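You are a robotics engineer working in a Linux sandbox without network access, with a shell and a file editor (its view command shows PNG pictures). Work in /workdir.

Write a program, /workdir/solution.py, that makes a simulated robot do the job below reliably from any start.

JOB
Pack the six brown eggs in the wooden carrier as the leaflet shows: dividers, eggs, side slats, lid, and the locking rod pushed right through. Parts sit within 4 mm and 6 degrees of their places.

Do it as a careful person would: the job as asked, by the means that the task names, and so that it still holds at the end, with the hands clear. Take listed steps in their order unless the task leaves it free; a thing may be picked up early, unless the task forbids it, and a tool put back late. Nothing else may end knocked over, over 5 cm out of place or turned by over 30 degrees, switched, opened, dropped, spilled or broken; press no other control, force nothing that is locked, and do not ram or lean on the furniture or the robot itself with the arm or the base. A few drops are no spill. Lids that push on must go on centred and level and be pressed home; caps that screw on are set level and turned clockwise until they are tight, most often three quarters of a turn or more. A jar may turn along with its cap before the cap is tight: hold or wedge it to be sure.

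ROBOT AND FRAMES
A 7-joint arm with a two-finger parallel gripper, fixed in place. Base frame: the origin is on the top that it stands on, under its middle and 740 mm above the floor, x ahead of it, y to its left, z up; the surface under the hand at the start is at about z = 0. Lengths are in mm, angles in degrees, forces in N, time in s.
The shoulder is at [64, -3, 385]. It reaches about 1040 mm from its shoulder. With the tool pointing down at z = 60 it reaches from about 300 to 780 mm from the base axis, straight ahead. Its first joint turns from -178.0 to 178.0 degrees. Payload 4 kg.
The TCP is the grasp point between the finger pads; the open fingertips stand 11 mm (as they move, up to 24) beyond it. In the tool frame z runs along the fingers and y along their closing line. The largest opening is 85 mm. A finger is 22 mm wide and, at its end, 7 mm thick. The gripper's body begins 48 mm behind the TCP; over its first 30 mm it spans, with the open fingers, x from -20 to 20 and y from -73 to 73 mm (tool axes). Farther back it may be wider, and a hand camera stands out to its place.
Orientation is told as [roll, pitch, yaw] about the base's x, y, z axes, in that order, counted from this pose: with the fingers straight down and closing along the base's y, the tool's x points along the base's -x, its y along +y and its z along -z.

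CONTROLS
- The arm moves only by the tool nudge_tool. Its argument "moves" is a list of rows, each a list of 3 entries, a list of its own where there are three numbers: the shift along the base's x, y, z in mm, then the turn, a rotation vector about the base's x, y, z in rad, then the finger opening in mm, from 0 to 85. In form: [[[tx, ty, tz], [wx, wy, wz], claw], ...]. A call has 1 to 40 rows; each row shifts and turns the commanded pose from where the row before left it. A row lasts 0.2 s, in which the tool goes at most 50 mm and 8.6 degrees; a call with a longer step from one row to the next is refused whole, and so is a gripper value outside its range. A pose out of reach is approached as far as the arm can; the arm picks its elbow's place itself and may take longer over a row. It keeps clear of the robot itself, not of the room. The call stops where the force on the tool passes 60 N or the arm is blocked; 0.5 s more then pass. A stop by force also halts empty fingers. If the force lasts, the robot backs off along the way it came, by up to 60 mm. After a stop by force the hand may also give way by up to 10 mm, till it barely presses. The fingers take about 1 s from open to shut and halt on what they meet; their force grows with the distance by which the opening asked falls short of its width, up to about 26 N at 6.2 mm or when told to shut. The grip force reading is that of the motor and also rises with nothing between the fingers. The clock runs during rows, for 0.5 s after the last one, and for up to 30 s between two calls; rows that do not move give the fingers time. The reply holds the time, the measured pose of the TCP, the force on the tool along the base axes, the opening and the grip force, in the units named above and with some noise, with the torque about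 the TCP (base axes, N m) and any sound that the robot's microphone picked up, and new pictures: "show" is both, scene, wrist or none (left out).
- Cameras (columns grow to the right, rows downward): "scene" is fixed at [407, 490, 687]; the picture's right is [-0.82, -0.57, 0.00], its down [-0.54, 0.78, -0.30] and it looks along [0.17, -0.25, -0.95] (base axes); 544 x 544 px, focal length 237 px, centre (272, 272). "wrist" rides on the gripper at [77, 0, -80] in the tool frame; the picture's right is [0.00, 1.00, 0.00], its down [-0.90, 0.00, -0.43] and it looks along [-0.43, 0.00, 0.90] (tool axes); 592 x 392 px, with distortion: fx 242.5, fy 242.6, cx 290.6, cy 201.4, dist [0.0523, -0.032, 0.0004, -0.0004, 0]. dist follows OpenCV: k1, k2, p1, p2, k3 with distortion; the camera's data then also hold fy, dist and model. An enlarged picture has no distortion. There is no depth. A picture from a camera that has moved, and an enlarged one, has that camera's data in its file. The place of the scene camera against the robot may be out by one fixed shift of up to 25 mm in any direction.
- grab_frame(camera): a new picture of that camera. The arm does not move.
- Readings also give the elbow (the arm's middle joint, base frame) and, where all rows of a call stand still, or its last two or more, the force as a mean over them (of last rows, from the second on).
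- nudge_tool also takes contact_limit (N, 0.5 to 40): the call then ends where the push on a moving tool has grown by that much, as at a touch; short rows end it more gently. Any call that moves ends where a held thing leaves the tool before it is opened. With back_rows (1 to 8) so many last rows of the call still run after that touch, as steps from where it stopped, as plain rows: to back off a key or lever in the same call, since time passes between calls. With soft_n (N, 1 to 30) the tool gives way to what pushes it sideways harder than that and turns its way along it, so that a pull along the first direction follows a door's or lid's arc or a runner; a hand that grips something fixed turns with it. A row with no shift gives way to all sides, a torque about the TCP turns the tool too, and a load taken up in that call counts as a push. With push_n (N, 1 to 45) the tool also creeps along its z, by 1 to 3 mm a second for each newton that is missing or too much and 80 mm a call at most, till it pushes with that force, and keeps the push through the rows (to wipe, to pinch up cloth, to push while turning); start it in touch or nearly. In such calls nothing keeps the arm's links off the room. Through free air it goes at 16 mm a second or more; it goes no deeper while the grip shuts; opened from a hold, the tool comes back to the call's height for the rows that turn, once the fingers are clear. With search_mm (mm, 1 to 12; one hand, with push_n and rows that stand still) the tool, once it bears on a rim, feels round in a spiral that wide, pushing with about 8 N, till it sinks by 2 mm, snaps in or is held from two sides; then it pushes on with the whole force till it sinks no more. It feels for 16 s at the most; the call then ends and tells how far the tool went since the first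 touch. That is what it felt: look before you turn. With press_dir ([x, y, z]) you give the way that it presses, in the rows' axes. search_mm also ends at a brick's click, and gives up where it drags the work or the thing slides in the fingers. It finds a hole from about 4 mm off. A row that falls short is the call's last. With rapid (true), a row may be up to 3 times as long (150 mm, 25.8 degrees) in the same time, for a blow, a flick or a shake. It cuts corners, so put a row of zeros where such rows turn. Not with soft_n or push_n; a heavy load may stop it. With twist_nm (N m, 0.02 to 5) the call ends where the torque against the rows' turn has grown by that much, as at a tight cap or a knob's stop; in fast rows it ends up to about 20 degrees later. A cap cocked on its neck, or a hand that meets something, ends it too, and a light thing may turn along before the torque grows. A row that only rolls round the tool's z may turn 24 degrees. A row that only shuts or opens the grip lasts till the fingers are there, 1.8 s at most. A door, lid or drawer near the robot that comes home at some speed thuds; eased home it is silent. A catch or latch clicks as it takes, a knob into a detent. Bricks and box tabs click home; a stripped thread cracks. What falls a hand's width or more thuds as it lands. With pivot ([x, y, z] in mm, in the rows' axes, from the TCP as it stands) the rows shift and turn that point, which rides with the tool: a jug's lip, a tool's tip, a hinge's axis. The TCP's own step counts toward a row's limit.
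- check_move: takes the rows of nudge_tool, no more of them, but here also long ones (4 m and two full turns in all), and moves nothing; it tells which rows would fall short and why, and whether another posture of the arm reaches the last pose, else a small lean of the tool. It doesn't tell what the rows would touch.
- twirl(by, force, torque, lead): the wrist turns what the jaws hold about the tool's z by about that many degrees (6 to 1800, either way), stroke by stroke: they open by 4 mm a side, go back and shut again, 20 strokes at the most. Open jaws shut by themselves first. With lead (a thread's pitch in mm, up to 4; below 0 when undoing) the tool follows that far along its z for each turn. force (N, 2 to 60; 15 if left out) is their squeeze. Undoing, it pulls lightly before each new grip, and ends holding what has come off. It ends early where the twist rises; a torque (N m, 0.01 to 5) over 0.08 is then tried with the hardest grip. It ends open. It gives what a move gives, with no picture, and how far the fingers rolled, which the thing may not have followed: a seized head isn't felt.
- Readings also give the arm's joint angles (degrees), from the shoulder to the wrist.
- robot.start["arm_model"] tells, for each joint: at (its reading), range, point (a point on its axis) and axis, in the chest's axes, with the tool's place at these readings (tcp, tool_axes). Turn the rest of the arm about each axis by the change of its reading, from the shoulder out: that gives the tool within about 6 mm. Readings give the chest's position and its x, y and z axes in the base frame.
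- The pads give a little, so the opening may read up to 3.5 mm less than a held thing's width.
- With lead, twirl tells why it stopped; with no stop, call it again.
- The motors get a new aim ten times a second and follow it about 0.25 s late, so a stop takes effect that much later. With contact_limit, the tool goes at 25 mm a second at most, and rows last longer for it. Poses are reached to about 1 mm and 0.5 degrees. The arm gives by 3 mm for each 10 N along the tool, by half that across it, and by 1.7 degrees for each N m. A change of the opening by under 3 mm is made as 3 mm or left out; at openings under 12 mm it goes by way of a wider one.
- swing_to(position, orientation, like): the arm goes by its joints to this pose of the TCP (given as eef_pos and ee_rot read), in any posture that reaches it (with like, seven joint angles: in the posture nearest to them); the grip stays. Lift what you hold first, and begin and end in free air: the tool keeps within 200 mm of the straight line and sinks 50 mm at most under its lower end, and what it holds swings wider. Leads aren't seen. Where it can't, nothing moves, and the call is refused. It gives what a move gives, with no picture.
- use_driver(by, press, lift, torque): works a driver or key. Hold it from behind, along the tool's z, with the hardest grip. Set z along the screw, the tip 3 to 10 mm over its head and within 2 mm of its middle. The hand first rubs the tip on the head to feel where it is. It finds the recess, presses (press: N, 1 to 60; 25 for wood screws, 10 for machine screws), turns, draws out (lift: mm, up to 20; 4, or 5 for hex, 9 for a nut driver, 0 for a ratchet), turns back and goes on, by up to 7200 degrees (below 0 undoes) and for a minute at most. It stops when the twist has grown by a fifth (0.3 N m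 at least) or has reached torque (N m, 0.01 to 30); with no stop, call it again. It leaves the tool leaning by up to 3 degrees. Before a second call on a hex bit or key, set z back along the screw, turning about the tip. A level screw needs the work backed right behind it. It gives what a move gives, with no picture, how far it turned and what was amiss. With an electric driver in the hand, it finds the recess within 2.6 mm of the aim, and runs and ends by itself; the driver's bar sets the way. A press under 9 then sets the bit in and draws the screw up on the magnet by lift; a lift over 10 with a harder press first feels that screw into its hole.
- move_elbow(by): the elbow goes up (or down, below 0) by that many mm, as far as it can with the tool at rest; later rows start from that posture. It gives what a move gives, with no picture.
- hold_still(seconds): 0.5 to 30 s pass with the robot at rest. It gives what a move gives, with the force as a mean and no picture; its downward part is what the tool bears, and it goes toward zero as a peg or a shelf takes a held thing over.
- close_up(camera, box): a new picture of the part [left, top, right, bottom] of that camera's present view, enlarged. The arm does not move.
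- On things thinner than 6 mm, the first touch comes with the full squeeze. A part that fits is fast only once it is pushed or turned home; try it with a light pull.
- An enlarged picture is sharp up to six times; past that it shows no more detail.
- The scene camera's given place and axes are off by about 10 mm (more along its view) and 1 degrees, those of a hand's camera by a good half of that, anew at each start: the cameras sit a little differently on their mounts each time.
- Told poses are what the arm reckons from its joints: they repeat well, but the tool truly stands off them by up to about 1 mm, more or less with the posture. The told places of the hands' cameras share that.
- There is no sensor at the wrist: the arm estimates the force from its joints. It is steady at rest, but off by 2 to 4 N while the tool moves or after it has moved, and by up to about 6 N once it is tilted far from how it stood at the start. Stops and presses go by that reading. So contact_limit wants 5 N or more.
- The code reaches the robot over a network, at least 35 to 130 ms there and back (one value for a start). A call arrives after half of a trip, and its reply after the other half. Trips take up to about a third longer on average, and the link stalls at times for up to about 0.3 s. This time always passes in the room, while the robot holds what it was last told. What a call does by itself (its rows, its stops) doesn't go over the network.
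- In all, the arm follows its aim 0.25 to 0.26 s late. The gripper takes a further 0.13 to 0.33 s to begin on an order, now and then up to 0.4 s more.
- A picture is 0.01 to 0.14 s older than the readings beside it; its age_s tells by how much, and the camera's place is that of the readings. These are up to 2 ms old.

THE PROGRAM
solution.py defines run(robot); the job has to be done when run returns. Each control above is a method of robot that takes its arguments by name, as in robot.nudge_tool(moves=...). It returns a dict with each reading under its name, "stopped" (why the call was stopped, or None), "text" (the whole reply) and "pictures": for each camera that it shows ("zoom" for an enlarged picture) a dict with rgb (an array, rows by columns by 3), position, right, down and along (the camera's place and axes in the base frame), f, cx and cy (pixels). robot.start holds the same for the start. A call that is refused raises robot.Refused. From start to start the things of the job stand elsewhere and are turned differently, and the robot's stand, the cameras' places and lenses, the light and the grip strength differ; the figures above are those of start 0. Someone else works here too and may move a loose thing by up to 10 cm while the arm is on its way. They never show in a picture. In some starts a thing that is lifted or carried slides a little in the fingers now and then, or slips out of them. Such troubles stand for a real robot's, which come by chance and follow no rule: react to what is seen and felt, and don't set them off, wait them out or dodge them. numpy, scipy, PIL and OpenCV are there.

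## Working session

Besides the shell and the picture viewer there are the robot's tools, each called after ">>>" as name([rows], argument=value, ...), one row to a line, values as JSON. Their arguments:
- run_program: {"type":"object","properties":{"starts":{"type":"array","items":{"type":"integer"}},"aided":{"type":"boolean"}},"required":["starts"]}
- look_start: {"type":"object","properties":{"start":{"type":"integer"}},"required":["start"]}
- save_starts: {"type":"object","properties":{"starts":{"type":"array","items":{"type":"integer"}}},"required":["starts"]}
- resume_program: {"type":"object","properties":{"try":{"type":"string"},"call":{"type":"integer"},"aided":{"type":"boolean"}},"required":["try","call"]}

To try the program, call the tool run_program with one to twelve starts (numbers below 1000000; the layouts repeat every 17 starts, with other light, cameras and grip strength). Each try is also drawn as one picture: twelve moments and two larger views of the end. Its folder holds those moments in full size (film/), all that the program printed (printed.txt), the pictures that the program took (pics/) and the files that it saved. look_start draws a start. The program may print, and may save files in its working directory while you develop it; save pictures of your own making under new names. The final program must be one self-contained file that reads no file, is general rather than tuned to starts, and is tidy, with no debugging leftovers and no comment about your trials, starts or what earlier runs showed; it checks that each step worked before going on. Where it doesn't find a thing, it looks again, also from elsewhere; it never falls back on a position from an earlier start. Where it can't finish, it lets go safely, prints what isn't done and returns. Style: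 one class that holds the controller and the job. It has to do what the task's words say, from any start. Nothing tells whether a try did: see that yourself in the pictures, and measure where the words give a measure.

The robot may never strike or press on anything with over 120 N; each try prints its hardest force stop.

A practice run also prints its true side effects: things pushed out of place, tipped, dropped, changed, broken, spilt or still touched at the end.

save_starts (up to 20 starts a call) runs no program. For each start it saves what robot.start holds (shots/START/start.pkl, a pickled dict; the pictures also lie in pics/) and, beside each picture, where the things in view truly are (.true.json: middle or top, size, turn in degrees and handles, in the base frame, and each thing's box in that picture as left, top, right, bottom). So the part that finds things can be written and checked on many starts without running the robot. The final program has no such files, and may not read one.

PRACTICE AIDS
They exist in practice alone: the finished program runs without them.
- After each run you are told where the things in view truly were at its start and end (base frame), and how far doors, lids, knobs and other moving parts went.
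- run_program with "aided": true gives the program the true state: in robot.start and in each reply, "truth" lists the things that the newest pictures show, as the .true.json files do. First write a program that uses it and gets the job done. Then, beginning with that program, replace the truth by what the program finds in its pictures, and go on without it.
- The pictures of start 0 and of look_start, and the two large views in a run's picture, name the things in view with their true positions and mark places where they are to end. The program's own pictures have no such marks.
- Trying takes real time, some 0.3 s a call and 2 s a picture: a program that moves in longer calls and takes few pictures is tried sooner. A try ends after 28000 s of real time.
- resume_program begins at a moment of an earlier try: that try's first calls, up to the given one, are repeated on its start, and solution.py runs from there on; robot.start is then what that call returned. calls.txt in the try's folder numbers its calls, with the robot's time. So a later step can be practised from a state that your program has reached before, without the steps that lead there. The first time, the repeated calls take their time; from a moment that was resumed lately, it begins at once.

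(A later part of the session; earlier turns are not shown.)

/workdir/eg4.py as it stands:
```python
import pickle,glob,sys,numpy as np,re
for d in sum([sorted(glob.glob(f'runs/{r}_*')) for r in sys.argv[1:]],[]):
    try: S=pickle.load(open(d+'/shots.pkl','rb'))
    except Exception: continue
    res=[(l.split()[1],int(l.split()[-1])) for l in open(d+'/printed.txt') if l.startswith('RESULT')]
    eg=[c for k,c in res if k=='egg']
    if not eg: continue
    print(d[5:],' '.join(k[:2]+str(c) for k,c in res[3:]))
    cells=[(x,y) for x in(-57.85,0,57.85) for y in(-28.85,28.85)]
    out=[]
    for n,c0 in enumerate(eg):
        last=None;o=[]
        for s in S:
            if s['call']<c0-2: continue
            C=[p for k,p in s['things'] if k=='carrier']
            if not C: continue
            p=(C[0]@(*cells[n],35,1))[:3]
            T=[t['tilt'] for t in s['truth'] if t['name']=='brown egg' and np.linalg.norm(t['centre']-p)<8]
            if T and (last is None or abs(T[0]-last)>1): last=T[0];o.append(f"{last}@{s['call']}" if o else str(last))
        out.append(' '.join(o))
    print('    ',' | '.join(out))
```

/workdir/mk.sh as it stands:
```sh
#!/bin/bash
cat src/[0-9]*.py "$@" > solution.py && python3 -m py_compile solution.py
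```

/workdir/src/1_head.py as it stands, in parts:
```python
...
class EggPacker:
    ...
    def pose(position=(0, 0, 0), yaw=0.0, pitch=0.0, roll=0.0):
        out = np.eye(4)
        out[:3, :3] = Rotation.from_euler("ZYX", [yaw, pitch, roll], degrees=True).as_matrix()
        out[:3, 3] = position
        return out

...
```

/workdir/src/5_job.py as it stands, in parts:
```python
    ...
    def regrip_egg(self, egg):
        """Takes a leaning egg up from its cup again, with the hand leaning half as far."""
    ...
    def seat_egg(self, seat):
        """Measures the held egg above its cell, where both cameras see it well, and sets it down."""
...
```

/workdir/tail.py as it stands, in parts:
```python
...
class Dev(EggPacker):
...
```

```bash
cd /workdir && grep -n "def " src/5_job.py; sed -n '/def regrip_egg/,/def [a-z_]*(self/p' src/5_job.py | head -60
```

```text
3:    def refine(self, thing, shots, spread, span, least=0.45):
10:    def set_carrier(self, pose):
16:    def see_carrier(self, shots, play=4):
21:    def study_carrier(self):
40:    def find_carrier(self):
54:    def resting_spread(self, part, play):
59:    def approach(self, part, grasp, opening, spread=None):
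69:    def take(self, part, tool, thickness):
91:    def depth_beside(self, plate, tool):
96:    def feel_ground(self, plate):
102:    def holding(self):
105:    def square_held(self):
113:    def lift(self, by):
116:    def let_go(self, opening):
123:    def farthest_shift(self, part, pose):
127:    def edge_on(self, tool):
132:    def see_held(self, zoom):
164:    def over(self, seat, by=0.0):
168:    def bring(self, seat, by, zoom):
188:    def is_seated(self, part, seat):
195:    def check_seated(self, part, seat):
205:    def plate_grasps(self, plate, seat):
214:    def plate_hold(self, plate, pose, grasps):
221:    def fallen_plate_grips(self, plate, pose):
233:    def flat_at(self, plate, point):
238:    def laid_flat(self, plate, shift):
246:    def drag(self, plate):
268:    def lay_on_post(self, plate, grasps):
304:    def place_plate(self, plate, seat):
338:    def enter_slat(self, seat, sweep):
340:        def entering(depth, along, across, turn):
354:    def egg_grasp(self, egg, heading, tilt, roll=0.0):
360:    def upright_egg(self, egg, heading):
365:    def place_egg(self, egg, seat):
383:    def see_eggs(self, eggs):
392:    def straighten_eggs(self):
406:    def on_board(self, egg):
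410:    def study_egg(self, egg):
422:    def fetch_egg(self, egg, seat):
442:    def carry_low(self, target):
454:    def fallen_egg_grasp(self, egg):
456:        def cost(grip):
470:    def stand_egg(self, egg):
494:    def regrip_egg(self, egg):
507:    def over_cup(self, seat):
521:    def seat_egg(self, seat):
534:    def place_lid(self, lid, seat):
558:    def rod_seat(self, tip, pitch=0.0, yaw=0.0):
562:    def unrolled(self, pose):
565:    def rolled(self, pose, grasp, rod, room):
571:    def rod_grasp(self, rod):
583:    def place_rod(self, rod, seat):
593:    def start_rod(self, rod):
619:    def see_rod(self, rod):
636:    def advance_rod(self, rod, tip):
660:    def put_back(self):
672:    def pack(self, kind, place, seat, last_seen=()):
693:    def look_over(self, kind):
708:    def run(self):
729:def run(robot):
    def regrip_egg(self, egg):
        """Takes a leaning egg up from its cup again, with the hand leaning half as far."""
        heading = self.yaw_of(self.carrier.pose)
        self.upright_egg(egg, heading)
        egg.pose[2, 3] = EGG_SEAT_Z
        roll, pitch, _ = np.clip(self.turn_of(self.pose(yaw=-heading) @ egg.pose) / 2, -7, 7)
        grasps = [self.egg_grasp(egg, heading, -pitch * share, roll * share) for share in (1, 0.5, 0)]
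        tool = next((each for each in grasps if self.clearance(each, 49, egg) > 0.5), grasps[-1])
        self.grip(49)
        self.travel(self.raised(tool, 40))
        self.take(egg, tool, 37.5)
        self.lift(20)

    def over_cup(self, seat):
```

```bash
cd /workdir && grep -v '^$' runs/026_start20/printed.txt | tail -25 | cut -c1-260; cat tail.py | head -150
```

```text
 
 
 
 
 
 
 
 
 
 
 
 
 
 
 
 
 
 
 
 
 
 
 
 
 


import pickle as _pk, traceback as _tb
np.set_printoptions(suppress=True, precision=2, linewidth=200)
_N = {"carrier": "egg carrier", "long": "long divider", "short": "short divider", "slat": "side slat", "egg": "brown egg", "lid": "carrier lid", "rod": "locking rod"}
def _six(T): return np.array([*T[:3, 3], *Rotation.from_matrix(T[:3, :3]).as_euler("ZYX", degrees=True)])
def _moved(s, t, T): t.pose = T; return t
def _who(): return [f.name for f in _tb.extract_stack() if f.name not in ("fit", "refine", "_who")][-1]
class _Spy:
    def __init__(s, robot):
        s.r = robot; s.start = robot.start; s.Refused = robot.Refused; s.n = 0; s.truth = robot.start.get("truth") or []; s.seen = set(); s.note(s.truth, False)
    def note(s, truth, show=True):
        for t in truth or []:
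            key = (t["name"], *t["centre"], t["tilt"])
            if not any(o[0] == key[0] and np.abs(np.subtract(o[1:], key[1:])).max() < 2 for o in s.seen):
                s.seen.add(key)
                if show: print("   TRUTH", t["name"], [int(c) for c in t["centre"]], t["yaw"], t["tilt"])
    def __getattr__(s, name):
        def call(**k):
            s.n += 1
            try: r = getattr(s.r, name)(**k)
            except s.Refused as e: print("REFUSED", name, str(k)[:200], e); raise
            if "eef_pos" in r:
                extra = {a: b for a, b in r.items() if a not in ("stopped", "text", "time_s", "eef_pos", "ee_rot", "ft_force", "torque", "width", "grasp_force", "joint angles", "elbow", "chest position", "chest axes", "pictures", "truth", "mean force") and "joints allow" not in a}
                print(f" #{s.n} {name[:5]} t{r['time_s']} p{r['eef_pos']} r{r['ee_rot']} F{r['ft_force']} M{r['torque']} w{r['width']} g{r['grasp_force']} q{[int(a) for a in r['joint angles']]}", r["stopped"] or "", extra or "")
            if r.get("truth") and r.get("pictures"): s.truth = r["truth"]; s.note(s.truth)
            return r
        return call
class Dev(EggPacker):
    shots = []
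    def shoot(s, *a, **k):
        sh = super().shoot(*a, **k); sh.id = len(s.shots)
        s.shots.append(dict(vars(sh), smooth={}, rgb=None, fits=[], call=s.robot.n, truth=s.robot.truth, held=s.held and (s.held.kind, s.held.in_hand), fix=dict(s.camera_fix), things=[(t.kind, t.pose.copy()) for t in s.things])); return sh
    def fit(s, thing, shots, spread, span):
        T0 = thing.pose; T, sup = super().fit(thing, shots, spread, span)
        if not getattr(s, "quiet", False):
            print(f"  fit {thing.kind} {[h.id for h in shots]} {_who()} sup {sup:.2f} ev {EggPacker.evidence(s, _moved(s, thing, T), shots) if _who() in ("approach", "check_seated", "see_rod") else 0:.2f}{_moved(s, thing, T0) and ""} d{_six(s.inv(thing.pose) @ T)} -> {_six(T)}", ("hand " + str(_six(np.diag([1, -1, -1, 1]) @ s.inv(s.tool) @ T))) if thing is s.held else "")
            for h in shots: s.shots[h.id]["fix"] = dict(s.camera_fix); s.shots[h.id]["fits"].append((thing.kind, T, s.visible_edges(thing, T, h)))
        return T, sup
    def settle(s, *a, **k):
        n = s.robot.n; e = super().settle(*a, **k); print("  settle", s.robot.n - n, e.round(2).tolist()); return e
    def _q(name):
        def f(s, *a, **k):
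            was = getattr(s, "quiet", False); s.quiet = True
            try: return getattr(EggPacker, name)(s, *a, **k)
            finally: s.quiet = was
        return f
    def calibrate(s, shots):
        s.quiet = True; ok = super().calibrate(shots); s.quiet = False; print("CAL", ok, _six(s.camera_fix["wrist"]), _six(s.carrier.pose)); return ok
    def apparent_carrier(s, shot):
        was = getattr(s, "quiet", False); s.quiet = True; r = super().apparent_carrier(shot); s.quiet = was
        if not was: print("CAL scene", shot.id, round(r[1], 2))
        return r
    def note(s, guesses, shots, spread):
        n = len(s.things); s.quiet = True; s.log = []; super().note(guesses, shots, spread); s.quiet = False
        print("  cand", [h.id for h in shots], *[f"{k}:{sup:.2f}{[int(v) for v in _six(T)]}".replace(" ", "") for sup, k, T in sorted(s.log, key=lambda e: -e[0])[:9]])
        for t in s.things[n:]:
            print("  noted", t.kind, _six(t.pose))
            for h in shots: s.shots[h.id]["fits"].append((t.kind, t.pose, s.visible_edges(t, t.pose, h)))
    cands = []
    def evidence(s, thing, shots, *a):
        v = super().evidence(thing, shots, *a)
        m = s.middle_of(thing); name = dict(_N, rack="slotted board", board="egg board")[thing.kind]
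        d = min([np.linalg.norm(m - t["centre"]) for h in shots for t in s.shots[h.id]["truth"] if t["name"] == name] + [999])
        s.cands.append(dict(kind=thing.kind, pose=thing.pose, shots=[h.id for h in shots], v=v, d=d, things=[(t.kind, t.pose.copy()) for t in s.things]))
        if not s.quiet: print("  evid", thing.kind, round(v, 2)); return v
        if not any(T is thing.pose for _, _, T in s.log): s.log.append((v, thing.kind + "*" * int(d < 3.5), thing.pose))
        if ORACLE: v = 0.6 + v / 3 if d < (3.5 if s.carrier else 15) else 0
        return v
    dropped = {}
    def bring(s, seat, by, zoom):
        kind = s.held.kind; key = (kind, len([t for t in s.things if t.seat is not None]))
        rng = np.random.default_rng(int(abs(s.views["scene"]["position"][0]) * 100) + key[1] + SEED)
        if key not in s.dropped and rng.random() < DROPS.get(kind, 0):
            s.dropped[key] = 1; u = rng.uniform(0, 1); s.move(s.raised(s.command, u * (TRAVEL_Z - s.command[2, 3])))
            print("DROP", kind, round(u, 2), s.tool[:3, 3], "call", s.robot.n); s.claw = min(85, s.width + 9); s.move(s.raised(s.command, 25), 8); raise RuntimeError("dropped")
        s.dropped[key] = 1
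        return super().bring(seat, by, zoom)
    def carry_low(s, target):
        key = ("egg", len([t for t in s.things if t.seat is not None]))
        rng = np.random.default_rng(int(abs(s.views["scene"]["position"][0]) * 100) + key[1] + SEED)
        if key not in s.dropped and rng.random() < DROPS.get("egg", 0):
            s.dropped[key] = 1; u = rng.uniform(0.35, 1.0); L = s.line(s.command, target, 5); super().carry_low(L[int(u * len(L))])
            if LOW: s.move(s.raised(s.command, -75), 5, contact_limit=6); s.move(s.raised(s.command, 3))
            c = s.claw; print("DROP egg", round(u, 2), s.tool[:3, 3], "call", s.robot.n); s.grip(min(85, s.width + 10)); s.move(s.overhead(s.command, 140)); s.grip(c); raise RuntimeError("dropped")
        s.dropped[key] = 1; super().carry_low(target); print("  carried at", s.tool[2, 3])
    def lay_on_post(s, *a): print("LAY_ON_POST call", s.robot.n); return super().lay_on_post(*a)
    def stand_egg(s, *a): print("STAND_EGG call", s.robot.n); return super().stand_egg(*a)
    def survey(s, turn): print("SURVEY", turn); return super().survey(turn)
    def find(s, kind, last_seen=()): print("FIND", kind, len(last_seen)); return super().find(kind, last_seen)
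    def find_carrier(s): print("REFIND carrier"); return super().find_carrier()
    def pack(s, kind, place, seat, *a):
        if kind not in KINDS: return
        try: super().pack(kind, place, seat, *a)
        except RuntimeError as e:
            if not DROPS: raise
            raise
        t = next(t for t in s.things if t.seat is seat); print("RESULT", kind, _six(s.inv(s.carrier.pose @ seat) @ t.pose), "call", s.robot.n)
def run(robot):
    d = Dev(_Spy(robot))
    try: d.run()
    except Exception:
        print("ERROR", _tb.format_exc().replace("\n", " | ")[-330:]); d.robot.grab_frame(camera="scene"); d.shoot()
    _pk.dump(d.cands, open("cands.pkl", "wb")); _pk.dump(robot.start, open("start.pkl", "wb")); _pk.dump(d.shots, open("shots.pkl", "wb")); print(" \n" * 1500)
```

```bash
cd /workdir && grep -v '^ *$' runs/026_start20/printed.txt | tail -22 | cut -c1-260; sed -n 50,204p src/5_job.py
```

```text
 #843 nudge t1452.3 p[439.6, 109.4, 87.2] r[0.0, 0.2, -125.7] F[0.0, -1.4, 0.2] M[0.16, 0.03, -0.05] w49.1 g0.1 q[15, 43, 0, 117, 1, 19, 37]  
  settle 1 [[0.1, -0.13, -0.04]]
 #844 nudge t1454.0 p[439.5, 109.5, 65.0] r[-0.1, 0.1, -125.7] F[1.1, -1.3, 0.2] M[0.18, 0.21, 0.09] w49.1 g0.1 q[15, 46, 0, 116, 1, 16, 37]  
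 #845 nudge t1455.0 p[439.6, 109.6, 65.3] r[0.0, 0.1, -125.7] F[1.1, -1.5, 0.2] M[0.2, 0.22, 0.09] w49.1 g0.0 q[15, 46, 0, 116, 1, 16, 37]  
  settle 1 [[0.15, -0.02, 0.06]]
 #846 nudge t1456.7 p[439.6, 109.5, 65.2] r[0.0, 0.1, -125.7] F[1.0, -1.4, 0.0] M[0.22, 0.21, 0.05] w36.0 g16.2 q[15, 46, 0, 117, 1, 16, 37]  
 #847 nudge t1458.3 p[439.6, 109.5, 65.2] r[0.0, 0.1, -125.7] F[1.1, -1.6, 0.0] M[0.23, 0.22, 0.06] w36.0 g30.1 q[15, 46, 0, 117, 1, 16, 37]  
 #848 nudge t1459.9 p[439.3, 109.5, 84.7] r[0.0, 0.2, -125.7] F[0.7, -1.1, -1.2] M[0.17, 0.15, -0.2] w36.0 g30.5 q[15, 43, -1, 117, 1, 19, 37]  
 #849 nudge t1461.7 p[442.8, 110.7, 104.2] r[-1.2, -6.2, -125.6] F[1.0, -1.3, -2.0] M[0.16, 0.17, -0.05] w36.0 g30.6 q[19, 43, 2, 110, 2, 32, 34]  
   TRUTH brown egg [440, 107, 74] 83.0 5
  fit carrier [232, 233, 234] see_carrier sup 0.87 ev 0.00 d[-0.3   0.51  0.02  0.02  0.    0.01] -> [496.05 139.84   0.02  54.44   0.     0.01] 
  fit egg [232, 233, 234] see_held sup 0.20 ev 0.00 d[ 0.26  0.15 -0.12  0.   -0.   -0.  ] -> [438.97 109.85  34.58  54.44  -0.    -0.  ] hand [  4.62   1.16 -69.57   0.17  -6.2   -1.21]
  fit egg [232, 233, 234] see_held sup 0.27 ev 0.00 d[ 2.6   1.46  1.52 -0.02 -5.26 -0.49] -> [439.26 112.51  36.22  54.42  -5.26  -0.49] hand [  6.76   2.52 -67.71   0.27 -11.45  -1.72]
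Stopped: it is not to be seen in the hand. Not done: egg, side slat, side slat, lid, locking rod.
 #853 nudge t1463.9 p[442.5, 110.6, 194.6] r[-1.2, -6.2, -125.6] F[0.0, -2.1, -1.1] M[0.22, -0.02, -0.14] w36.0 g30.0 q[19, 32, 1, 107, 2, 46, 34]  
 #854 swing t1465.2 p[439.4, 109.1, 194.9] r[0.1, 0.1, -125.6] F[0.0, -1.6, -0.7] M[0.18, 0.08, 0.13] w36.0 g30.3 q[15, 28, 0, 113, 0, 37, 37]  
 #855 nudge t1466.5 p[439.6, 109.9, 155.2] r[0.1, 0.0, -125.6] F[1.6, -0.7, -2.0] M[-0.02, 0.25, 0.04] w36.0 g30.1 q[15, 33, 0, 115, 0, 30, 37]  
 #856 nudge t1470.7 p[439.6, 109.3, 75.1] r[0.1, 0.0, -125.6] F[-0.1, -0.7, 0.5] M[0.04, 0.13, 0.03] w36.0 g30.1 q[15, 44, 0, 117, 1, 18, 37]  
 #857 nudge t1476.7 p[439.7, 109.4, 65.5] r[0.1, 0.0, -125.6] F[1.7, -0.5, 0.2] M[0.04, 0.12, 0.02] w36.0 g30.5 q[15, 46, 0, 117, 1, 16, 37]  
 #858 nudge t1478.3 p[439.7, 109.3, 65.4] r[0.1, 0.1, -125.6] F[1.4, -0.7, 0.0] M[0.01, 0.15, 0.01] w46.3 g0.0 q[15, 46, 0, 117, 1, 16, 37]  
 #859 nudge t1480.0 p[439.2, 109.6, 105.1] r[0.1, 0.1, -125.6] F[1.2, -0.8, -0.9] M[0.14, 0.06, -0.13] w46.3 g0.1 q[15, 40, 0, 116, 1, 22, 36]  
 #860 nudge t1482.4 p[439.2, 109.0, 259.8] r[0.1, 0.0, -125.6] F[0.4, -0.7, 1.0] M[-0.1, 0.35, -0.13] w46.3 g0.1 q[15, 21, 0, 109, 0, 49, 38]  
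        yaw = self.yaw_of(self.carrier.pose)
        yaw += self.wrap(self.yaw_of(found.pose) - yaw, 180)
        self.set_carrier(self.pose((*found.pose[:2, 3], 0), yaw))

    def resting_spread(self, part, play):
        """The spread for a part that may have been pushed about on what it rests on."""
        upright = np.abs(part.pose[2, :3]) > 0.7
        return (*np.where(upright, 0.5, play), *np.where(upright, play / 2, 0.1))

    def approach(self, part, grasp, opening, spread=None):
        """Comes near a part in two stages, measuring it at each. grasp is the tool's pose in the part's frame."""
        self.grip(opening)
        for above, go in ((100, self.travel), (20, self.reach)):
            tool = self.backed(part.pose @ grasp, 30)
            go(self.within_reach(self.raised(tool, above)))
            shot = self.shoot(self.corners_of(part))
            if not self.refine(part, [shot], spread or self.resting_spread(part, 4), 2 + above / 16):
                raise RuntimeError("it is no longer where it was")

    def take(self, part, tool, thickness):
        """Comes down on a part from just above it and grips it."""
        opening = self.claw
        self.settle(self.backed(tool, 22), [(0, 0, 42)], (1, 0.4, 0.8))
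        self.move(self.backed(self.command, -22), 8, contact_limit=10)
        if np.linalg.norm((self.tool - tool)[:3, 3]) > 3.5:
            raise RuntimeError("the fingers met something on their way to it")
        if part.kind == "egg" or self.lean_of(part.pose) > 45:
            self.settle(tool, [(0, 0, 20)], (0.8, 0.3, 0.5))
        if part.kind in PLATES and thickness > 20 and self.depth_beside(part, tool) < 2:
            self.feel_ground(part)
        if part.kind == "egg":
            self.grip(thickness - 6)
            self.grip_gently()
        else:
            self.grip(max(0.0, thickness - 9))
        if not max(2.0, thickness - 4.5) < self.width < 1.15 * thickness + 2:
            self.grip(opening)
            raise RuntimeError("the fingers missed it")
        part.in_hand, part.origin, self.held = self.inv(self.tool) @ part.pose, part.pose, part
        self.square_held()

    def depth_beside(self, plate, tool):
        """How far the fingertips reach past the middle plane of a plate that lies between them edge to edge."""
        tips = [(side, 0, self.tip_length(self.width)) for side in (-11, 11)]
        return (self.apply(self.inv(plate.pose) @ tool, tips)[:, 1] * np.sign(plate.pose[:3, 1] @ tool[:3, 2])).max()

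    def feel_ground(self, plate):
        """Lowers the fingertips to the ground beside a flat plate, which also tells how high the plate lies."""
        if not self.move(self.backed(self.command, -9), 0.6, contact_limit=6):
            self.move(self.backed(self.command, 0.3))
            plate.pose = self.raised(plate.pose, 2 - self.depth_beside(plate, self.tool))

    def holding(self):
        return self.held is not None and self.width > self.claw + 1.5

    def square_held(self):
        """The pads centre what they hold, and lay its faces along their own."""
        part = self.held
        if part.kind != "egg":
            across = part.in_hand[:3, np.abs(part.in_hand[1, :3]).argmax()]
            part.in_hand = self.turned(part.in_hand, self.turn_between(across, (0, np.sign(across[1]), 0)), (0, 0, 15))
        part.in_hand[1, 3] -= self.apply(part.in_hand, self.shapes[part.kind].middle)[1]

    def lift(self, by):
        self.reach(self.raised(self.command, by), 8)

    def let_go(self, opening):
        if self.held:
            self.held.pose = self.tool @ self.held.in_hand
        self.held = None
        self.grip(opening)
        self.move(self.backed(self.command, 40), 10)

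    def farthest_shift(self, part, pose):
        corners = self.shapes[part.kind].corners
        return np.linalg.norm(self.apply(pose, corners) - self.apply(part.pose, corners), axis=1).max()

    def edge_on(self, tool):
        """Whether the scene camera lies in the plane of the finger pads, and so cannot see a plate slide."""
        ray = tool[:3, 3] - self.views["scene"]["position"]
        return self.held.kind in PLATES and abs(ray @ tool[:3, 1]) < 0.22 * np.linalg.norm(ray)

    def see_held(self, zoom):
        """Measures the carrier and the held part anew. Tells whether either has moved."""
        part = self.held
        if part.kind == "egg":
            self.grip_gently()
        if not self.holding():
            raise RuntimeError("it has slipped from the fingers")
        self.square_held()
        shots = [self.shoot(self.apply(self.tool @ part.in_hand, zoom)),
                 self.shoot(self.corners_of(self.carrier), "scene" if part.kind == "rod" else "wrist"),
                 self.scene_shot(part)]
        if not self.see_carrier(shots):
            self.find_carrier()
            return True
        before = part.pose
        if not self.edge_on(self.tool):
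            across = np.abs(part.in_hand[1, :3]) > 0.7
            between_pads = (*np.where(across, 0.3, 12), *np.where(across, 10, 0.05))
            spread = (3, 1, 3, 8, 8, 0.01) if part.kind == "egg" else between_pads
            unmoved = self.fit(part, shots, (0.5, 0.5, 0.5, 0.2, 0.2, 0.2), 1.6)[1]
            pose, support = self.fit(part, shots, spread, 1.3 * max(spread[:3]))
            if max(support, unmoved) < 0.4:
                raise RuntimeError("it is not to be seen in the hand")
            if part.kind in ("egg", "rod") or self.farthest_shift(part, pose) > 2.5 and support > unmoved:
                part.pose = pose
        if part.kind in PLATES:
            self.refine(part, shots[:2], (4, 0.3, 0.05, 0.02, 0.02, 0.02), 5, 0.3)
        elif part.kind == "lid":
            self.refine(part, shots[:2], (1, 1, 0.5, 0.5, 0.5, 0.3), 3, 0.3)
        part.in_hand = self.inv(self.tool) @ part.pose
        return self.farthest_shift(part, before) > (5 if part.kind == "egg" else 2.5)

    def over(self, seat, by=0.0):
        """The tool pose that holds the part so far above a seat in the carrier."""
        return self.raised(self.carrier.pose @ seat @ self.inv(self.held.in_hand), by)

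    def bring(self, seat, by, zoom):
        """Carries the held part to hover above its seat, until it is seen to lie still in the fingers."""
        for _ in range(6):
            if np.linalg.norm((self.over(seat, by) - self.tool)[:3, 3]) > 40 or self.edge_on(self.tool):
                high = self.overhead(self.over(seat), TRAVEL_Z)
                turns = [self.turned(high, (0, 0, turn), high[:3, 3]) for turn in (0, 25, -25, 45, -45)]
                shown = next((tool for tool in turns if self.reachable(tool) and not self.edge_on(tool)), turns[0])
                self.travel(shown)
                if self.see_held(zoom):
                    continue
                if shown is not turns[0]:
                    self.travel(high)
            seated = self.over(seat, 3)
            if not self.reachable(seated) or self.clearance(seated, self.width, self.held) < 0.5:
                raise RuntimeError("it lies too far askew in the fingers")
            self.reach(self.over(seat, by), contact_limit=10)
            if not self.see_held(zoom):
                return
        raise RuntimeError("it keeps sliding in the fingers")

    def is_seated(self, part, seat):
        """Whether a part lies in its seat, either way round."""
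        place = self.carrier.pose @ seat
        if part.kind == "egg":
            return np.linalg.norm((part.pose - place)[:3, 3]) < 3.5 and self.lean_of(part.pose) < 3.5
        return min(self.farthest_shift(part, place @ self.pose(yaw=turn)) for turn in (0, 180)) < 4

    def check_seated(self, part, seat):
        """Looks whether a part that has been let go lies in its seat."""
        shots = [self.look_at(self.carrier, self.yaw_of(self.tool), 250), self.scene_shot(self.carrier)]
        self.see_carrier(shots)
        part.pose = self.carrier.pose @ seat
        if not self.refine(part, shots, (3, 3, 3, 1, 1, 1), 4) or not self.is_seated(part, seat):
            raise RuntimeError("it is not in its place")

    # ------------------------------------------------------------------ plates
```

```bash
cd /workdir && sed -n 352,533p src/5_job.py; sed -n 658,735p src/5_job.py
```

```text
    # -------------------------------------------------------------------- eggs

    def egg_grasp(self, egg, heading, tilt, roll=0.0):
        """The tool pose for a grip above the egg's waist, so that the fingertips stay over the walls of its cell."""
        height = 8.4 + 7 * np.sin(np.radians(abs(tilt))) + 18 * np.sin(np.radians(abs(roll)))
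        tool = self.hand(self.apply(egg.pose, (0, 0, height)), heading, tilt, roll)
        return tool @ self.pose((tilt / 6, 0, -self.tip_length(41)))

    def upright_egg(self, egg, heading):
        """Sets the egg's x, which is free, to face that heading."""
        level = self.pose(egg.pose[:3, 3], heading)
        egg.pose = self.turned(level, self.turn_between((0, 0, 1), egg.pose[:3, 2]), level[:3, 3])

    def place_egg(self, egg, seat):
        cell = (self.carrier.pose @ seat)[:3, 3]
        if np.linalg.norm(egg.pose[:3, 3] - cell) > 8 or self.lean_of(egg.pose) > 25:
            self.fetch_egg(egg, seat)
        for _ in range(6):
            if not self.held:
                self.regrip_egg(egg)
            self.seat_egg(seat)
            released = egg.pose
            if self.see_eggs([egg]) or self.lean_of(egg.pose) > 25:
                raise RuntimeError("it did not stay upright in its cell")
            # An egg that is let go beside the middle of its cup rolls there: the next is aimed that way.
            rolled = (egg.pose - released)[:3, 2] @ self.carrier.pose[:3, :2]
            self.egg_trim = np.clip(self.egg_trim + 6 * np.clip(rolled, -0.06, 0.06), -1, 1)
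            if self.is_seated(egg, seat):
                return
        raise RuntimeError("it keeps leaning in its cell")

    def see_eggs(self, eggs):
        """Measures eggs in their cells from three slanting sides. Gives those that were not to be seen."""
        shots = []
        for turn, tilt in ((-15, -5), (-90, -15), (-160, -5)):
            self.see_carrier([self.look_at(self.carrier, self.yaw_of(self.carrier.pose) + turn, 260, tilt)])
            shots.append([self.shoot(self.corners_of(egg)) for egg in eggs])
        shots.append([self.scene_shot(egg) for egg in eggs])
        return [egg for egg, *views in zip(eggs, *shots) if not self.refine(egg, views, (3, 3, 1, 12, 12, 0.01), 5)]

    def straighten_eggs(self):
        """Looks over the packed eggs, and packs anew any that has been jolted out of its seat."""
        for _ in range(12):
            eggs = [thing for thing in self.things if thing.kind == "egg"]
            unseen = self.see_eggs(eggs)
            amiss = unseen or [egg for egg in eggs if not self.is_seated(egg, egg.seat)]
            if not amiss:
                return
            seat, amiss[0].seat = amiss[0].seat, None
            if unseen:
                self.look_over("egg")
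            self.pack("egg", self.place_egg, seat, [(self.carrier.pose @ seat)[:3, 3]])
        raise RuntimeError("an egg keeps leaning in its cell")

    def on_board(self, egg):
        in_cup = self.lean_of(egg.pose) < 10 and abs(egg.pose[2, 3] - RESTS["egg"][0][0]) < 3.5
        return in_cup and not self.in_carrier(egg)

    def study_egg(self, egg):
        """Looks closely at an egg from two sides, which also tells its point from its blunt end."""
        shots = [self.look_at(egg, self.bearing_of(egg.pose[:3, 3]), 220, 20, aside) for aside in (-90, 90)]
        fits = []
        for egg.pose in (egg.pose, self.upended("egg", egg.pose)):
            for span in (10, 4):
                egg.pose, support = self.fit(egg, shots, (6, 6, 6, 25, 25, 0.01), span)
            fits.append((support + 0.03 * egg.pose[2, 2], egg.pose))
        support, egg.pose = max(fits, key=lambda each: each[0])
        if support < 0.45:
            raise RuntimeError("it has rolled away")

    def fetch_egg(self, egg, seat):
        if not self.on_board(egg):
            self.study_egg(egg)
        for _ in range(4):
            if not self.on_board(egg):
                self.stand_egg(egg)
                self.study_egg(egg)
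        bearing = self.bearing_of(egg.pose[:3, 3])
        self.upright_egg(egg, bearing)
        tilt = next((each for each in range(0, 45, 2)
                     if self.reachable(self.raised(self.egg_grasp(egg, bearing, each), 30))), None)
        if tilt is None or not self.on_board(egg):
            raise RuntimeError("it does not stand within reach")
        self.approach(egg, self.inv(egg.pose) @ self.egg_grasp(egg, bearing, tilt), 56, (4, 4, 0.3, 0.01, 0.01, 0.01))
        self.take(egg, self.egg_grasp(egg, bearing, tilt), 37.5)
        side = np.sign((self.inv(self.carrier.pose) @ egg.pose)[1, 3])
        self.carry_low(self.over(self.pose((max(seat[0, 3], 0), 105 * side, EGG_SEAT_Z))))
        self.see_held(self.shapes["egg"].corners)
        self.carry_low(self.over_cup(seat))

    def carry_low(self, target):
        """Carries the held egg to above the target, gently and no higher than it takes to clear all things."""
        egg = self.held
        shell = self.apply(egg.in_hand, self.shapes["egg"].edges[:, :3])
        for height in np.linspace(135, TRAVEL_Z + 5, 6):
            start, end = self.overhead(self.command, height), self.overhead(target, height)
            if all(min(self.gap(self.apply(tool, shell), egg), self.clearance(tool, self.width, egg)) > 3
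                   for tool in self.line(start, end, 8)):
                break
        self.reach(start, 8)
        self.reach(end, 12)

    def fallen_egg_grasp(self, egg):
        """A grip on a fallen egg, at best round its waist and from its point; with its width and the opening."""
        def cost(grip):
            tool, short = grip
            _, across, along = egg.pose[:3, 2] @ tool[:3, :3]
            return along + 2 * abs(across) + short / 20 + 0.5 * tool[2, 2]

        grips = [(self.backed(self.hand(egg.pose[:3, 3], heading, tilt), self.tip_length(41) + short), short)
                 for heading, tilt, short in product(range(0, 360, 10), range(-20, 41, 10), (-5, 3, 8, 12.5))]
        for tool, short in sorted(grips, key=cost):
            lengthwise = (egg.pose[:3, 2] @ tool[:3, 1]) ** 2
            width = 2 * np.sqrt(np.interp(lengthwise, (0, 1), (EGG_RADIUS ** 2, EGG_HALF ** 2)))
            if self.free(tool, width + 8, egg):
                return self.inv(egg.pose) @ tool, width * min(1, 1.09 - 0.017 * short), width + 8
        raise RuntimeError("it lies where the fingers cannot get at it")

    def stand_egg(self, egg):
        """Takes a fallen egg, and stands it as upright as it can in a free cup of the egg board."""
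        board = self.find("board")
        grasp, thickness, opening = self.fallen_egg_grasp(egg)
        self.approach(egg, grasp, opening, (3, 3, 3, 3, 3, 0.01))
        self.take(egg, egg.pose @ grasp, thickness)
        self.lift(70)
        shots = [self.shoot(self.apply(self.tool @ egg.in_hand, self.shapes["egg"].corners)), self.scene_shot(egg)]
        self.refine(egg, shots, (4, 4, 4, 15, 15, 0.01), 6)
        egg.in_hand = self.inv(self.tool) @ egg.pose
        cups = [cup for cup in self.apply(board.pose, PLACES["board"]) if self.gap(cup[None], egg) > 19]
        cups.sort(key=np.linalg.norm)
        for share, turn, cup in product(np.linspace(1, 0, 9), sorted(range(-120, 121, 30), key=abs), cups):
            pose = self.hand((0, 0, 0), self.bearing_of(cup) + turn) @ egg.in_hand
            pose[:3, 3] = cup
            tool = self.turned(pose, share * self.turn_between(pose[:3, 2], (0, 0, 1)), cup) @ self.inv(egg.in_hand)
            if self.free(tool, opening, egg, 3):
                break
        else:
            raise RuntimeError("there is no free cup to stand it in")
        self.travel(self.raised(tool, 35))
        self.move(tool, 5, contact_limit=8)
        self.let_go(opening)

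    def regrip_egg(self, egg):
        """Takes a leaning egg up from its cup again, with the hand leaning half as far."""
        heading = self.yaw_of(self.carrier.pose)
        self.upright_egg(egg, heading)
        egg.pose[2, 3] = EGG_SEAT_Z
        roll, pitch, _ = np.clip(self.turn_of(self.pose(yaw=-heading) @ egg.pose) / 2, -7, 7)
        grasps = [self.egg_grasp(egg, heading, -pitch * share, roll * share) for share in (1, 0.5, 0)]
        tool = next((each for each in grasps if self.clearance(each, 49, egg) > 0.5), grasps[-1])
        self.grip(49)
        self.travel(self.raised(tool, 40))
        self.take(egg, tool, 37.5)
        self.lift(20)

    def over_cup(self, seat):
        """The tool pose that sets the held egg in its cup, as upright and as low as the room for the hand allows."""
        upright = self.over(self.pose((*self.egg_trim, -0.5)) @ seat)
        centre, axes = self.apply(upright, self.held.in_hand[:3, 3]), self.carrier.pose[:3, :3]
        back = self.turn_of(self.hand((0, 0, 0), self.yaw_of(self.carrier.pose)) @ self.inv(upright)) @ axes
        shares = np.linspace(0, 1, 6)
        options = [(back * (first, second, 1), rise)
                   for first, second, rise in product(shares, shares, (0, 1, 2, 4, 7, 11))]
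        for turn, rise in sorted(options, key=lambda option: np.hypot(*option[0][:2]) + 8 * option[1]):
            tool = self.raised(self.turned(upright, axes @ turn, centre), rise)
            if all(self.clearance(self.raised(tool, by), 45, self.held) > -0.3 for by in (-1.2, 20)):
                return tool
        raise RuntimeError("it lies too deep in the fingers")

    def seat_egg(self, seat):
        """Measures the held egg above its cell, where both cameras see it well, and sets it down."""
        self.reach(self.raised(self.over_cup(seat), 40), 8, contact_limit=10)
        self.see_held(self.shapes["egg"].corners)
        tool = self.over_cup(seat)
        if not all(self.move(self.raised(tool, by), 5, contact_limit=9) for by in (35, 2.5)):
            raise RuntimeError("it met something on its way into the cell")
        self.settle(self.raised(tool, 2.5), [self.held.in_hand[:3, 3]], (0.3, 0.3, 0.5))
        self.move(self.raised(self.command, -2.5))
        self.let_go(45)

    # ------------------------------------------------------------- lid and rod

    # ----------------------------------------------------------------- the job

    def put_back(self):
        """Sets what is still held down where it was taken from, and draws the open hand back."""
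        part = self.held
        if self.holding() and part.origin is not None:
            tool = part.origin @ self.inv(part.in_hand)
            with suppress(RuntimeError, self.robot.Refused):
                if np.linalg.norm((tool - self.tool)[:3, 3]) > 25:
                    self.travel(self.raised(tool, 90))
                if self.move(self.raised(tool, 10), 5, contact_limit=8):
                    self.ease_down(10, 1.3 * tool[:3, 1])
        self.let_go(self.width + 10 if part else self.claw)

    def pack(self, kind, place, seat, last_seen=()):
        """Finds a part and puts it in its seat. After a mishap it looks at everything anew and begins again."""
        for _ in range(10):
            part = self.find(kind, last_seen)
            start = self.middle_of(part)
            try:
                if not self.is_seated(part, seat):
                    place(part, seat)
                part.seat = seat
                return
            except (RuntimeError, self.robot.Refused) as trouble:
                print(f"Trouble with the {NAMES[kind]}: {trouble}.")
                if self.held:
                    part.pose = self.tool @ part.in_hand
                places = [self.middle_of(part), start]
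                self.put_back()
                places += [self.middle_of(thing) for thing in [part, *self.loose(kind)]]
                last_seen = [np.array([*point[:2], 30]) for point in places]
                self.look_over(kind)
        raise RuntimeError(f"the {NAMES[kind]} could not be put in its place")

    def look_over(self, kind):
        """Forgets where the loose parts of a kind and their holder were, and checks on the carrier and the rest."""
        self.forget([thing for thing in self.things if thing.seat is None
                     and HOLDERS.get(thing.kind, thing.kind) in (HOLDERS.get(kind, kind), "rod rest")])
        yaw = self.yaw_of(self.carrier.pose)
        if not self.see_carrier([self.look_at(self.carrier, yaw, 280), self.scene_shot(self.carrier)], 8):
            with suppress(RuntimeError):
                self.find_carrier()
        # The hand keeps clear of a known thing, and it is not mistaken for a fallen part.
        for other in ("rack", "rod", "lid", "board"):
            if other != kind:
                self.follow_leads(other, self.tiles, RESTS[other][:1])
        for rod in self.loose("rod"):
            self.things.append(self.thing("rod rest", self.pose((*rod.pose[:2, 3], 0), self.yaw_of(rod.pose))))

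    def run(self):
        steps = [("long", self.place_plate, self.pose((0, 0, FLOOR_Z)))]
        steps += [("short", self.place_plate, self.pose((x, 0, FLOOR_Z), -90)) for x in (-NOTCH_X, NOTCH_X)]
        steps += [("egg", self.place_egg, self.pose((*cell, EGG_SEAT_Z))) for cell in CELLS]
        steps += [("slat", self.place_plate, self.pose((0, y, CELL_WALL_Z))) for y in (GROOVE_Y, -GROOVE_Y)]
        steps += [("lid", self.place_lid, self.pose((0, 0, END_WALL_Z))), ("rod", self.place_rod, self.rod_seat(111))]
        try:
            self.move(self.overhead(self.command, SWING_Z))
            self.study_carrier()
            while steps:
                self.pack(*steps[0])
                if [step[0] for step in steps[:2]] == ["egg", "slat"]:
                    self.straighten_eggs()
                steps.pop(0)
            print("The carrier is packed and locked.")
        except (RuntimeError, self.robot.Refused) as trouble:
            print(f"Stopped: {trouble}. Not done: {', '.join(NAMES[step[0]] for step in steps)}.")
            self.put_back()
        self.move(self.overhead(self.command, 260))


def run(robot):
    EggPacker(robot).run()
```

```bash
cd /workdir && sed -n '/FLIPTEST/,/FLIPEND/p' runs/026_start17/printed.txt | cut -c1-200 | head -30
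cat > var.py <<'E'
KINDS = ("long", "short", "egg", "slat")
ORACLE = False
SEED = 3
LOW = False
DROPS = {}
_st = Dev.straighten_eggs
def _s(s):
    eggs = [t for t in s.things if t.kind == "egg"]
    for egg in (eggs[1], eggs[4]):
        seat, egg.seat = egg.seat, None
        s.regrip_egg(egg); s.seat_egg(seat @ s.pose(pitch=8, roll=3)); egg.seat = seat
    print("REVIEW"); _st(s)
Dev.straighten_eggs = _s
E
./mk.sh tail.py var.py
```

```text
FLIPTEST
 #112 nudge t269.4 p[317.1, -120.6, 195.4] r[3.8, 22.1, -112.7] F[-2.4, -1.5, -0.3] M[0.26, -0.46, -0.3] w4.8 g37.3 q[-60, 24, -14, 132, -29, 32, 139]  
 #113 swing t272.5 p[488.5, -104.1, 195.2] r[2.6, 22.1, -157.0] F[-3.0, -0.3, -0.5] M[-0.03, -0.49, -0.04] w4.8 g36.8 q[-24, 27, -1, 124, -50, 17, 93]  
 #114 swing t276.6 p[540.2, -79.0, 195.3] r[1.8, 22.3, -179.0] F[-2.6, -2.3, -0.6] M[0.15, -0.36, -0.02] w4.8 g37.1 q[-11, 29, 0, 119, -16, 9, 27]  
 #115 swing t278.7 p[547.8, -70.0, 194.5] r[1.5, 22.0, 175.5] F[-1.6, -0.9, 1.1] M[-0.02, -0.16, -0.09] w4.8 g37.3 q[-8, 30, 0, 118, 0, 9, 2]  
 #116 swing t280.6 p[554.7, -61.0, 194.7] r[1.3, 22.0, 169.5] F[-2.0, -1.5, -0.6] M[0.34, -0.07, -0.04] w4.8 g37.0 q[-4, 30, 0, 116, 15, 11, -20]  
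 #117 swing t283.9 p[561.2, -11.3, 194.9] r[1.0, 22.0, 147.5] F[-1.2, -1.0, -1.3] M[-0.01, -0.26, -0.17] w4.8 g37.2 q[8, 32, 1, 111, 37, 23, -73]  
 #118 swing t286.7 p[508.2, 93.5, 194.6] r[-0.1, 22.1, 114.3] F[-3.0, -1.7, -0.9] M[0.14, -0.65, 0.12] w4.8 g37.3 q[28, 36, 3, 104, 30, 43, -114]  
 #119 swing t289.9 p[562.8, -25.6, 194.5] r[1.0, 22.0, 153.1] F[-2.4, -0.5, -0.8] M[-0.04, -0.41, -0.02] w4.8 g37.3 q[4, 32, 0, 113, 36, 19, -64]  
 #120 swing t294.0 p[548.9, -70.4, 195.0] r[1.6, 22.0, 175.0] F[-1.7, 0.4, -1.1] M[-0.09, -0.25, -0.12] w4.8 g36.8 q[-8, 30, 0, 117, 5, 9, -2]  
 #121 swing t296.0 p[540.6, -78.7, 194.9] r[1.9, 22.0, -179.4] F[-1.1, -1.5, -1.0] M[0.35, -0.25, 0.04] w4.8 g37.5 q[-11, 29, -1, 119, -11, 9, 22]  
 #122 swing t298.0 p[530.3, -87.0, 194.6] r[2.1, 21.9, -173.7] F[-1.1, -0.4, 0.2] M[0.08, -0.13, -0.11] w4.8 g37.4 q[-14, 29, 0, 120, -30, 10, 48]  
 #123 swing t301.4 p[471.7, -108.2, 194.9] r[2.5, 21.9, -151.5] F[-1.2, -1.6, -0.7] M[0.1, -0.32, -0.22] w4.8 g37.5 q[-27, 27, -1, 124, -51, 20, 102]  
 #124 swing t304.4 p[317.4, -120.6, 194.7] r[3.7, 22.0, -112.4] F[-0.2, -2.0, 0.7] M[0.41, -0.37, 0.07] w4.8 g36.8 q[-50, 23, -2, 132, -36, 35, 147]  
 #125 nudge t306.1 p[317.4, -120.4, 133.1] r[3.6, 22.0, -112.4] F[-0.6, -0.8, 0.9] M[0.14, -0.2, 0.03] w4.8 g37.0 q[-57, 35, -11, 135, -44, 21, 157]  
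 #126 nudge t310.3 p[317.6, -120.3, 53.2] r[3.6, 22.0, -112.4] F[-1.0, -0.7, 0.4] M[0.19, -0.26, -0.18] w4.8 g37.3 q[-67, 54, -25, 134, -35, 1, 153]  
 #127 nudge t316.2 p[317.1, -120.9, 45.3] r[3.7, 22.7, -112.4] F[-1.4, -2.2, 7.1] M[0.47, -0.15, -0.02] w4.8 g36.2 q[-68, 56, -25, 133, -34, 0, 153]  
 #128 nudge t318.6 p[317.1, -120.9, 45.2] r[3.7, 22.7, -112.4] F[-0.1, -1.3, 1.1] M[0.14, 0.04, -0.06] w14.9 g0.0 q[-68, 56, -25, 133, -34, 0, 153]  
 #129 nudge t320.2 p[309.8, -133.6, 80.1] r[3.5, 22.2, -112.4] F[-2.3, -1.1, -0.7] M[0.31, -0.32, -0.23] w14.9 g0.1 q[-67, 48, -21, 134, -33, 9, 151]  
FLIPEND
```

>>> run_program(starts=[43,20,10], aided=true)

```text
start 43: the program ran to its end; ended at 1116 s after 781 calls; force stops 0; side effects: none; picture: runs/027_start43/film.png
truly, at the start (base frame, mm): egg carrier middle [450.0, 64.0, 64.0], turned 34.0 degrees; long divider middle [363.0, -175.0, 24.0], turned 48.0 degrees; short divider middle [423.0, -228.0, 24.0], turned 48.0 degrees; side slat middle [334.0, -148.0, 26.0], turned 48.0 degrees; short divider middle [393.0, -201.0, 24.0], turned 48.0 degrees; side slat middle [304.0, -121.0, 26.0], turned 48.0 degrees; brown egg middle [658.0, 158.0, 37.0], turned 51.0 degrees; brown egg middle [705.0, 217.0, 37.0], turned 51.0 degrees; brown egg middle [752.0, 275.0, 37.0], turned 51.0 degrees; brown egg middle [716.0, 111.0, 37.0], turned 51.0 degrees; brown egg middle [763.0, 170.0, 37.0], turned 51.0 degrees; brown egg middle [810.0, 228.0, 37.0], turned 51.0 degrees; carrier lid middle [655.0, 364.0, 15.0], turned 39.0 degrees; locking rod middle [226.0, -110.0, 28.0], turned -41.0 degrees; carrier leaflet middle [338.0, 353.0, 133.0], turned 38.0 degrees; egg board middle [734.0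, 193.0, 7.0], turned 51.0 degrees
truly, at the end (base frame, mm): egg carrier middle [450.0, 64.0, 64.0], turned 34.0 degrees; long divider middle [450.0, 65.0, 26.0], turned 34.0 degrees; short divider middle [474.0, 81.0, 26.0], turned -56.0 degrees; side slat middle [483.0, 14.0, 56.0], turned 34.0 degrees; short divider middle [426.0, 49.0, 26.0], turned -56.0 degrees; side slat middle [417.0, 114.0, 56.0], turned 34.0 degrees; brown egg middle [418.0, 8.0, 35.0], turned 76.0 degrees; brown egg middle [466.0, 40.0, 35.0], turned 66.0 degrees; brown egg middle [514.0, 72.0, 35.0], turned 63.0 degrees; brown egg middle [386.0, 56.0, 35.0], turned 78.0 degrees; brown egg middle [434.0, 88.0, 35.0], turned 75.0 degrees; brown egg middle [482.0, 120.0, 35.0], turned 68.0 degrees; carrier lid middle [655.0, 364.0, 15.0], turned 39.0 degrees; locking rod middle [226.0, -110.0, 28.0], turned -41.0 degrees; slotted board middle [363.0, -175.0, 9.0], turned 48.0 degrees; rod rest middle [225.0, -111.0, 15.0], turned 49.0 degrees

start 20: the program ran to its end; ended at 1124 s after 775 calls; force stops 0; side effects: none; picture: runs/027_start20/film.png
truly, at the start (base frame, mm): egg carrier middle [507.0, 86.0, 64.0], turned 52.0 degrees; long divider middle [378.0, -115.0, 24.0], turned 32.0 degrees; short divider middle [421.0, -183.0, 24.0], turned 32.0 degrees; side slat middle [357.0, -81.0, 26.0], turned 32.0 degrees; short divider middle [400.0, -149.0, 24.0], turned 32.0 degrees; side slat middle [335.0, -48.0, 26.0], turned 32.0 degrees; brown egg middle [685.0, 176.0, 37.0], turned 48.0 degrees; brown egg middle [735.0, 232.0, 37.0], turned 48.0 degrees; brown egg middle [786.0, 287.0, 37.0], turned 48.0 degrees; brown egg middle [740.0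, 126.0, 37.0], turned 48.0 degrees; brown egg middle [791.0, 181.0, 37.0], turned 48.0 degrees; brown egg middle [841.0, 236.0, 37.0], turned 48.0 degrees; carrier lid middle [656.0, 356.0, 15.0], turned 44.0 degrees; locking rod middle [232.0, 16.0, 28.0], turned -56.0 degrees; slotted board middle [378.0, -115.0, 9.0], turned 32.0 degrees
truly, at the end (base frame, mm): egg carrier middle [506.0, 86.0, 64.0], turned 52.0 degrees; long divider middle [506.0, 86.0, 26.0], turned 52.0 degrees; short divider middle [525.0, 109.0, 26.0], turned -39.0 degrees; side slat middle [554.0, 49.0, 56.0], turned 51.0 degrees; short divider middle [489.0, 63.0, 26.0], turned -38.0 degrees; side slat middle [460.0, 123.0, 56.0], turned 52.0 degrees; brown egg middle [493.0, 22.0, 35.0], turned 83.0 degrees; brown egg middle [529.0, 68.0, 35.0], turned 80.0 degrees; brown egg middle [565.0, 113.0, 35.0], turned 77.0 degrees; brown egg middle [448.0, 58.0, 35.0], turned 96.0 degrees; brown egg middle [484.0, 103.0, 35.0], turned 86.0 degrees; brown egg middle [520.0, 149.0, 35.0], turned 95.0 degrees; carrier lid middle [656.0, 356.0, 15.0], turned 44.0 degrees; locking rod middle [232.0, 16.0, 28.0], turned -56.0 degrees; slotted board middle [378.0, -115.0, 9.0], turned 33.0 degrees; rod rest middle [230.0, 16.0, 15.0], turned 34.0 degrees

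start 10: the program ran to its end; ended at 1167 s after 766 calls; force stops 0; side effects: none; picture: runs/027_start10/film.png
truly, at the start (base frame, mm): egg carrier middle [488.0, 32.0, 64.0], turned 47.0 degrees; long divider middle [332.0, -226.0, 24.0], turned 44.0 degrees; short divider middle [388.0, -283.0, 24.0], turned 44.0 degrees; side slat middle [304.0, -197.0, 26.0], turned 44.0 degrees; short divider middle [360.0, -254.0, 24.0], turned 44.0 degrees; side slat middle [276.0, -169.0, 26.0], turned 44.0 degrees; brown egg middle [692.0, 107.0, 37.0], turned 45.0 degrees; brown egg middle [745.0, 160.0, 37.0], turned 45.0 degrees; brown egg middle [798.0, 212.0, 37.0], turned 45.0 degrees; brown egg middle [745.0, 53.0, 37.0], turned 45.0 degrees; brown egg middle [798.0, 106.0, 37.0], turned 45.0 degrees; brown egg middle [851.0, 159.0, 37.0], turned 45.0 degrees; carrier lid middle [685.0, 340.0, 15.0], turned 53.0 degrees; locking rod middle [227.0, -60.0, 28.0], turned -21.0 degrees; carrier leaflet middle [386.0, 352.0, 133.0], turned 50.0 degrees; egg board middle [771.0, 133.0, 7.0], turned 45.0 degrees
truly, at the end (base frame, mm): egg carrier middle [489.0, 32.0, 64.0], turned 47.0 degrees; long divider middle [489.0, 32.0, 26.0], turned 47.0 degrees; short divider middle [509.0, 53.0, 26.0], turned -43.0 degrees; side slat middle [532.0, -9.0, 56.0], turned 47.0 degrees; short divider middle [469.0, 10.0, 26.0], turned -43.0 degrees; side slat middle [445.0, 73.0, 56.0], turned 47.0 degrees; brown egg middle [470.0, -31.0, 35.0], turned 88.0 degrees; brown egg middle [509.0, 12.0, 35.0], turned 78.0 degrees; brown egg middle [549.0, 54.0, 35.0], turned 75.0 degrees; brown egg middle [428.0, 9.0, 35.0], turned 88.0 degrees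; brown egg middle [468.0, 51.0, 35.0], turned 91.0 degrees; brown egg middle [507.0, 94.0, 35.0], turned 81.0 degrees; carrier lid middle [685.0, 340.0, 15.0], turned 53.0 degrees; locking rod middle [227.0, -60.0, 28.0], turned -21.0 degrees; rod rest middle [226.0, -61.0, 15.0], turned 69.0 degrees; slotted board middle [332.0, -226.0, 9.0], turned 44.0 degrees
```

```bash
cd /workdir; python3 ev.py 027 900; python3 eg4.py 027 | cut -c1-250; for s in 43 20 10; do echo == $s; sed -n '/REVIEW/,$p' runs/027_start$s/printed.txt | grep -E "TRUTH brown|RESULT|Trouble|packed|Stopped" | cut -c1-120 | head -30; done
```

```text
027_start10/printed.txt +long100 +short134 +short179 +egg229 +egg272 +egg313 +egg366 +egg442 +egg488 REVIEW +egg594 +egg658 +slat726 +slat765 DONE
027_start20/printed.txt +long102 +short137 +short180 +egg231 +egg276 +egg320 +egg365 +egg409 +egg453 REVIEW +egg566 +egg664 +slat732 +slat774 DONE
027_start43/printed.txt +long104 +short138 +short180 +egg231 +egg275 +egg316 +egg358 +egg399 +egg443 REVIEW +egg545 +egg610 +egg672 +slat740 +slat780 DONE
027_start10 eg229 eg272 eg313 eg366 eg442 eg488 eg594 eg658 sl726 sl765
== 43
   TRUTH brown egg [419, 8, 35] 76.0 11
RESULT egg [-0.06  0.2  -0.49 -0.04  0.42 -0.63] call 545
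   TRUTH brown egg [417, 8, 75] 76.0 2
RESULT egg [-0.23  0.07 -0.71  0.1   1.33  0.24] call 610
   TRUTH brown egg [385, 56, 35] 78.0 1
RESULT egg [ 0.41 -0.78 -0.35  0.25 -1.21  1.01] call 672
RESULT slat [ 0.25 -0.23 -0.55  0.01  0.   -0.09] call 740
RESULT slat [-0.4  -0.5   0.16 -0.01  0.02  0.01] call 780
The carrier is packed and locked.
== 20
   TRUTH brown egg [449, 59, 35] 95.0 8
   TRUTH brown egg [520, 149, 35] 95.0 1
RESULT egg [-0.13 -0.56 -0.18  0.16  0.69  0.65] call 566
RESULT egg [-0.58 -0.29  0.22  0.17 -0.8   0.6 ] call 664
   TRUTH brown egg [448, 57, 35] 96.0 1
RESULT slat [ 0.12 -0.31 -0.31 -0.02 -0.06  0.23] call 732
RESULT slat [ 0.28 -0.83 -0.15 -0.32 -0.03 -0.1 ] call 774
The carrier is packed and locked.
== 10
   TRUTH brown egg [471, -30, 35] 85.0 6
RESULT egg [-0.33 -0.37 -0.52  0.03  0.86  0.37] call 594
   TRUTH brown egg [471, -31, 75] 85.0 1
   TRUTH brown egg [470, -31, 35] 88.0 3
RESULT egg [-0.06 -0.77 -0.22  0.16  2.89  0.84] call 658
RESULT slat [ 0.04  0.28 -0.55 -0.07  0.01  0.13] call 726
RESULT slat [-0.18 -0.61 -0.49  0.02  0.06 -0.19] call 765
The carrier is packed and locked.Traceback (most recent call last):
  File "/workdir/eg4.py", line 17, in <module>
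    p=(C[0]@(*cells[n],35,1))[:3]
              ~~~~~^^^
IndexError: list index out of range
```

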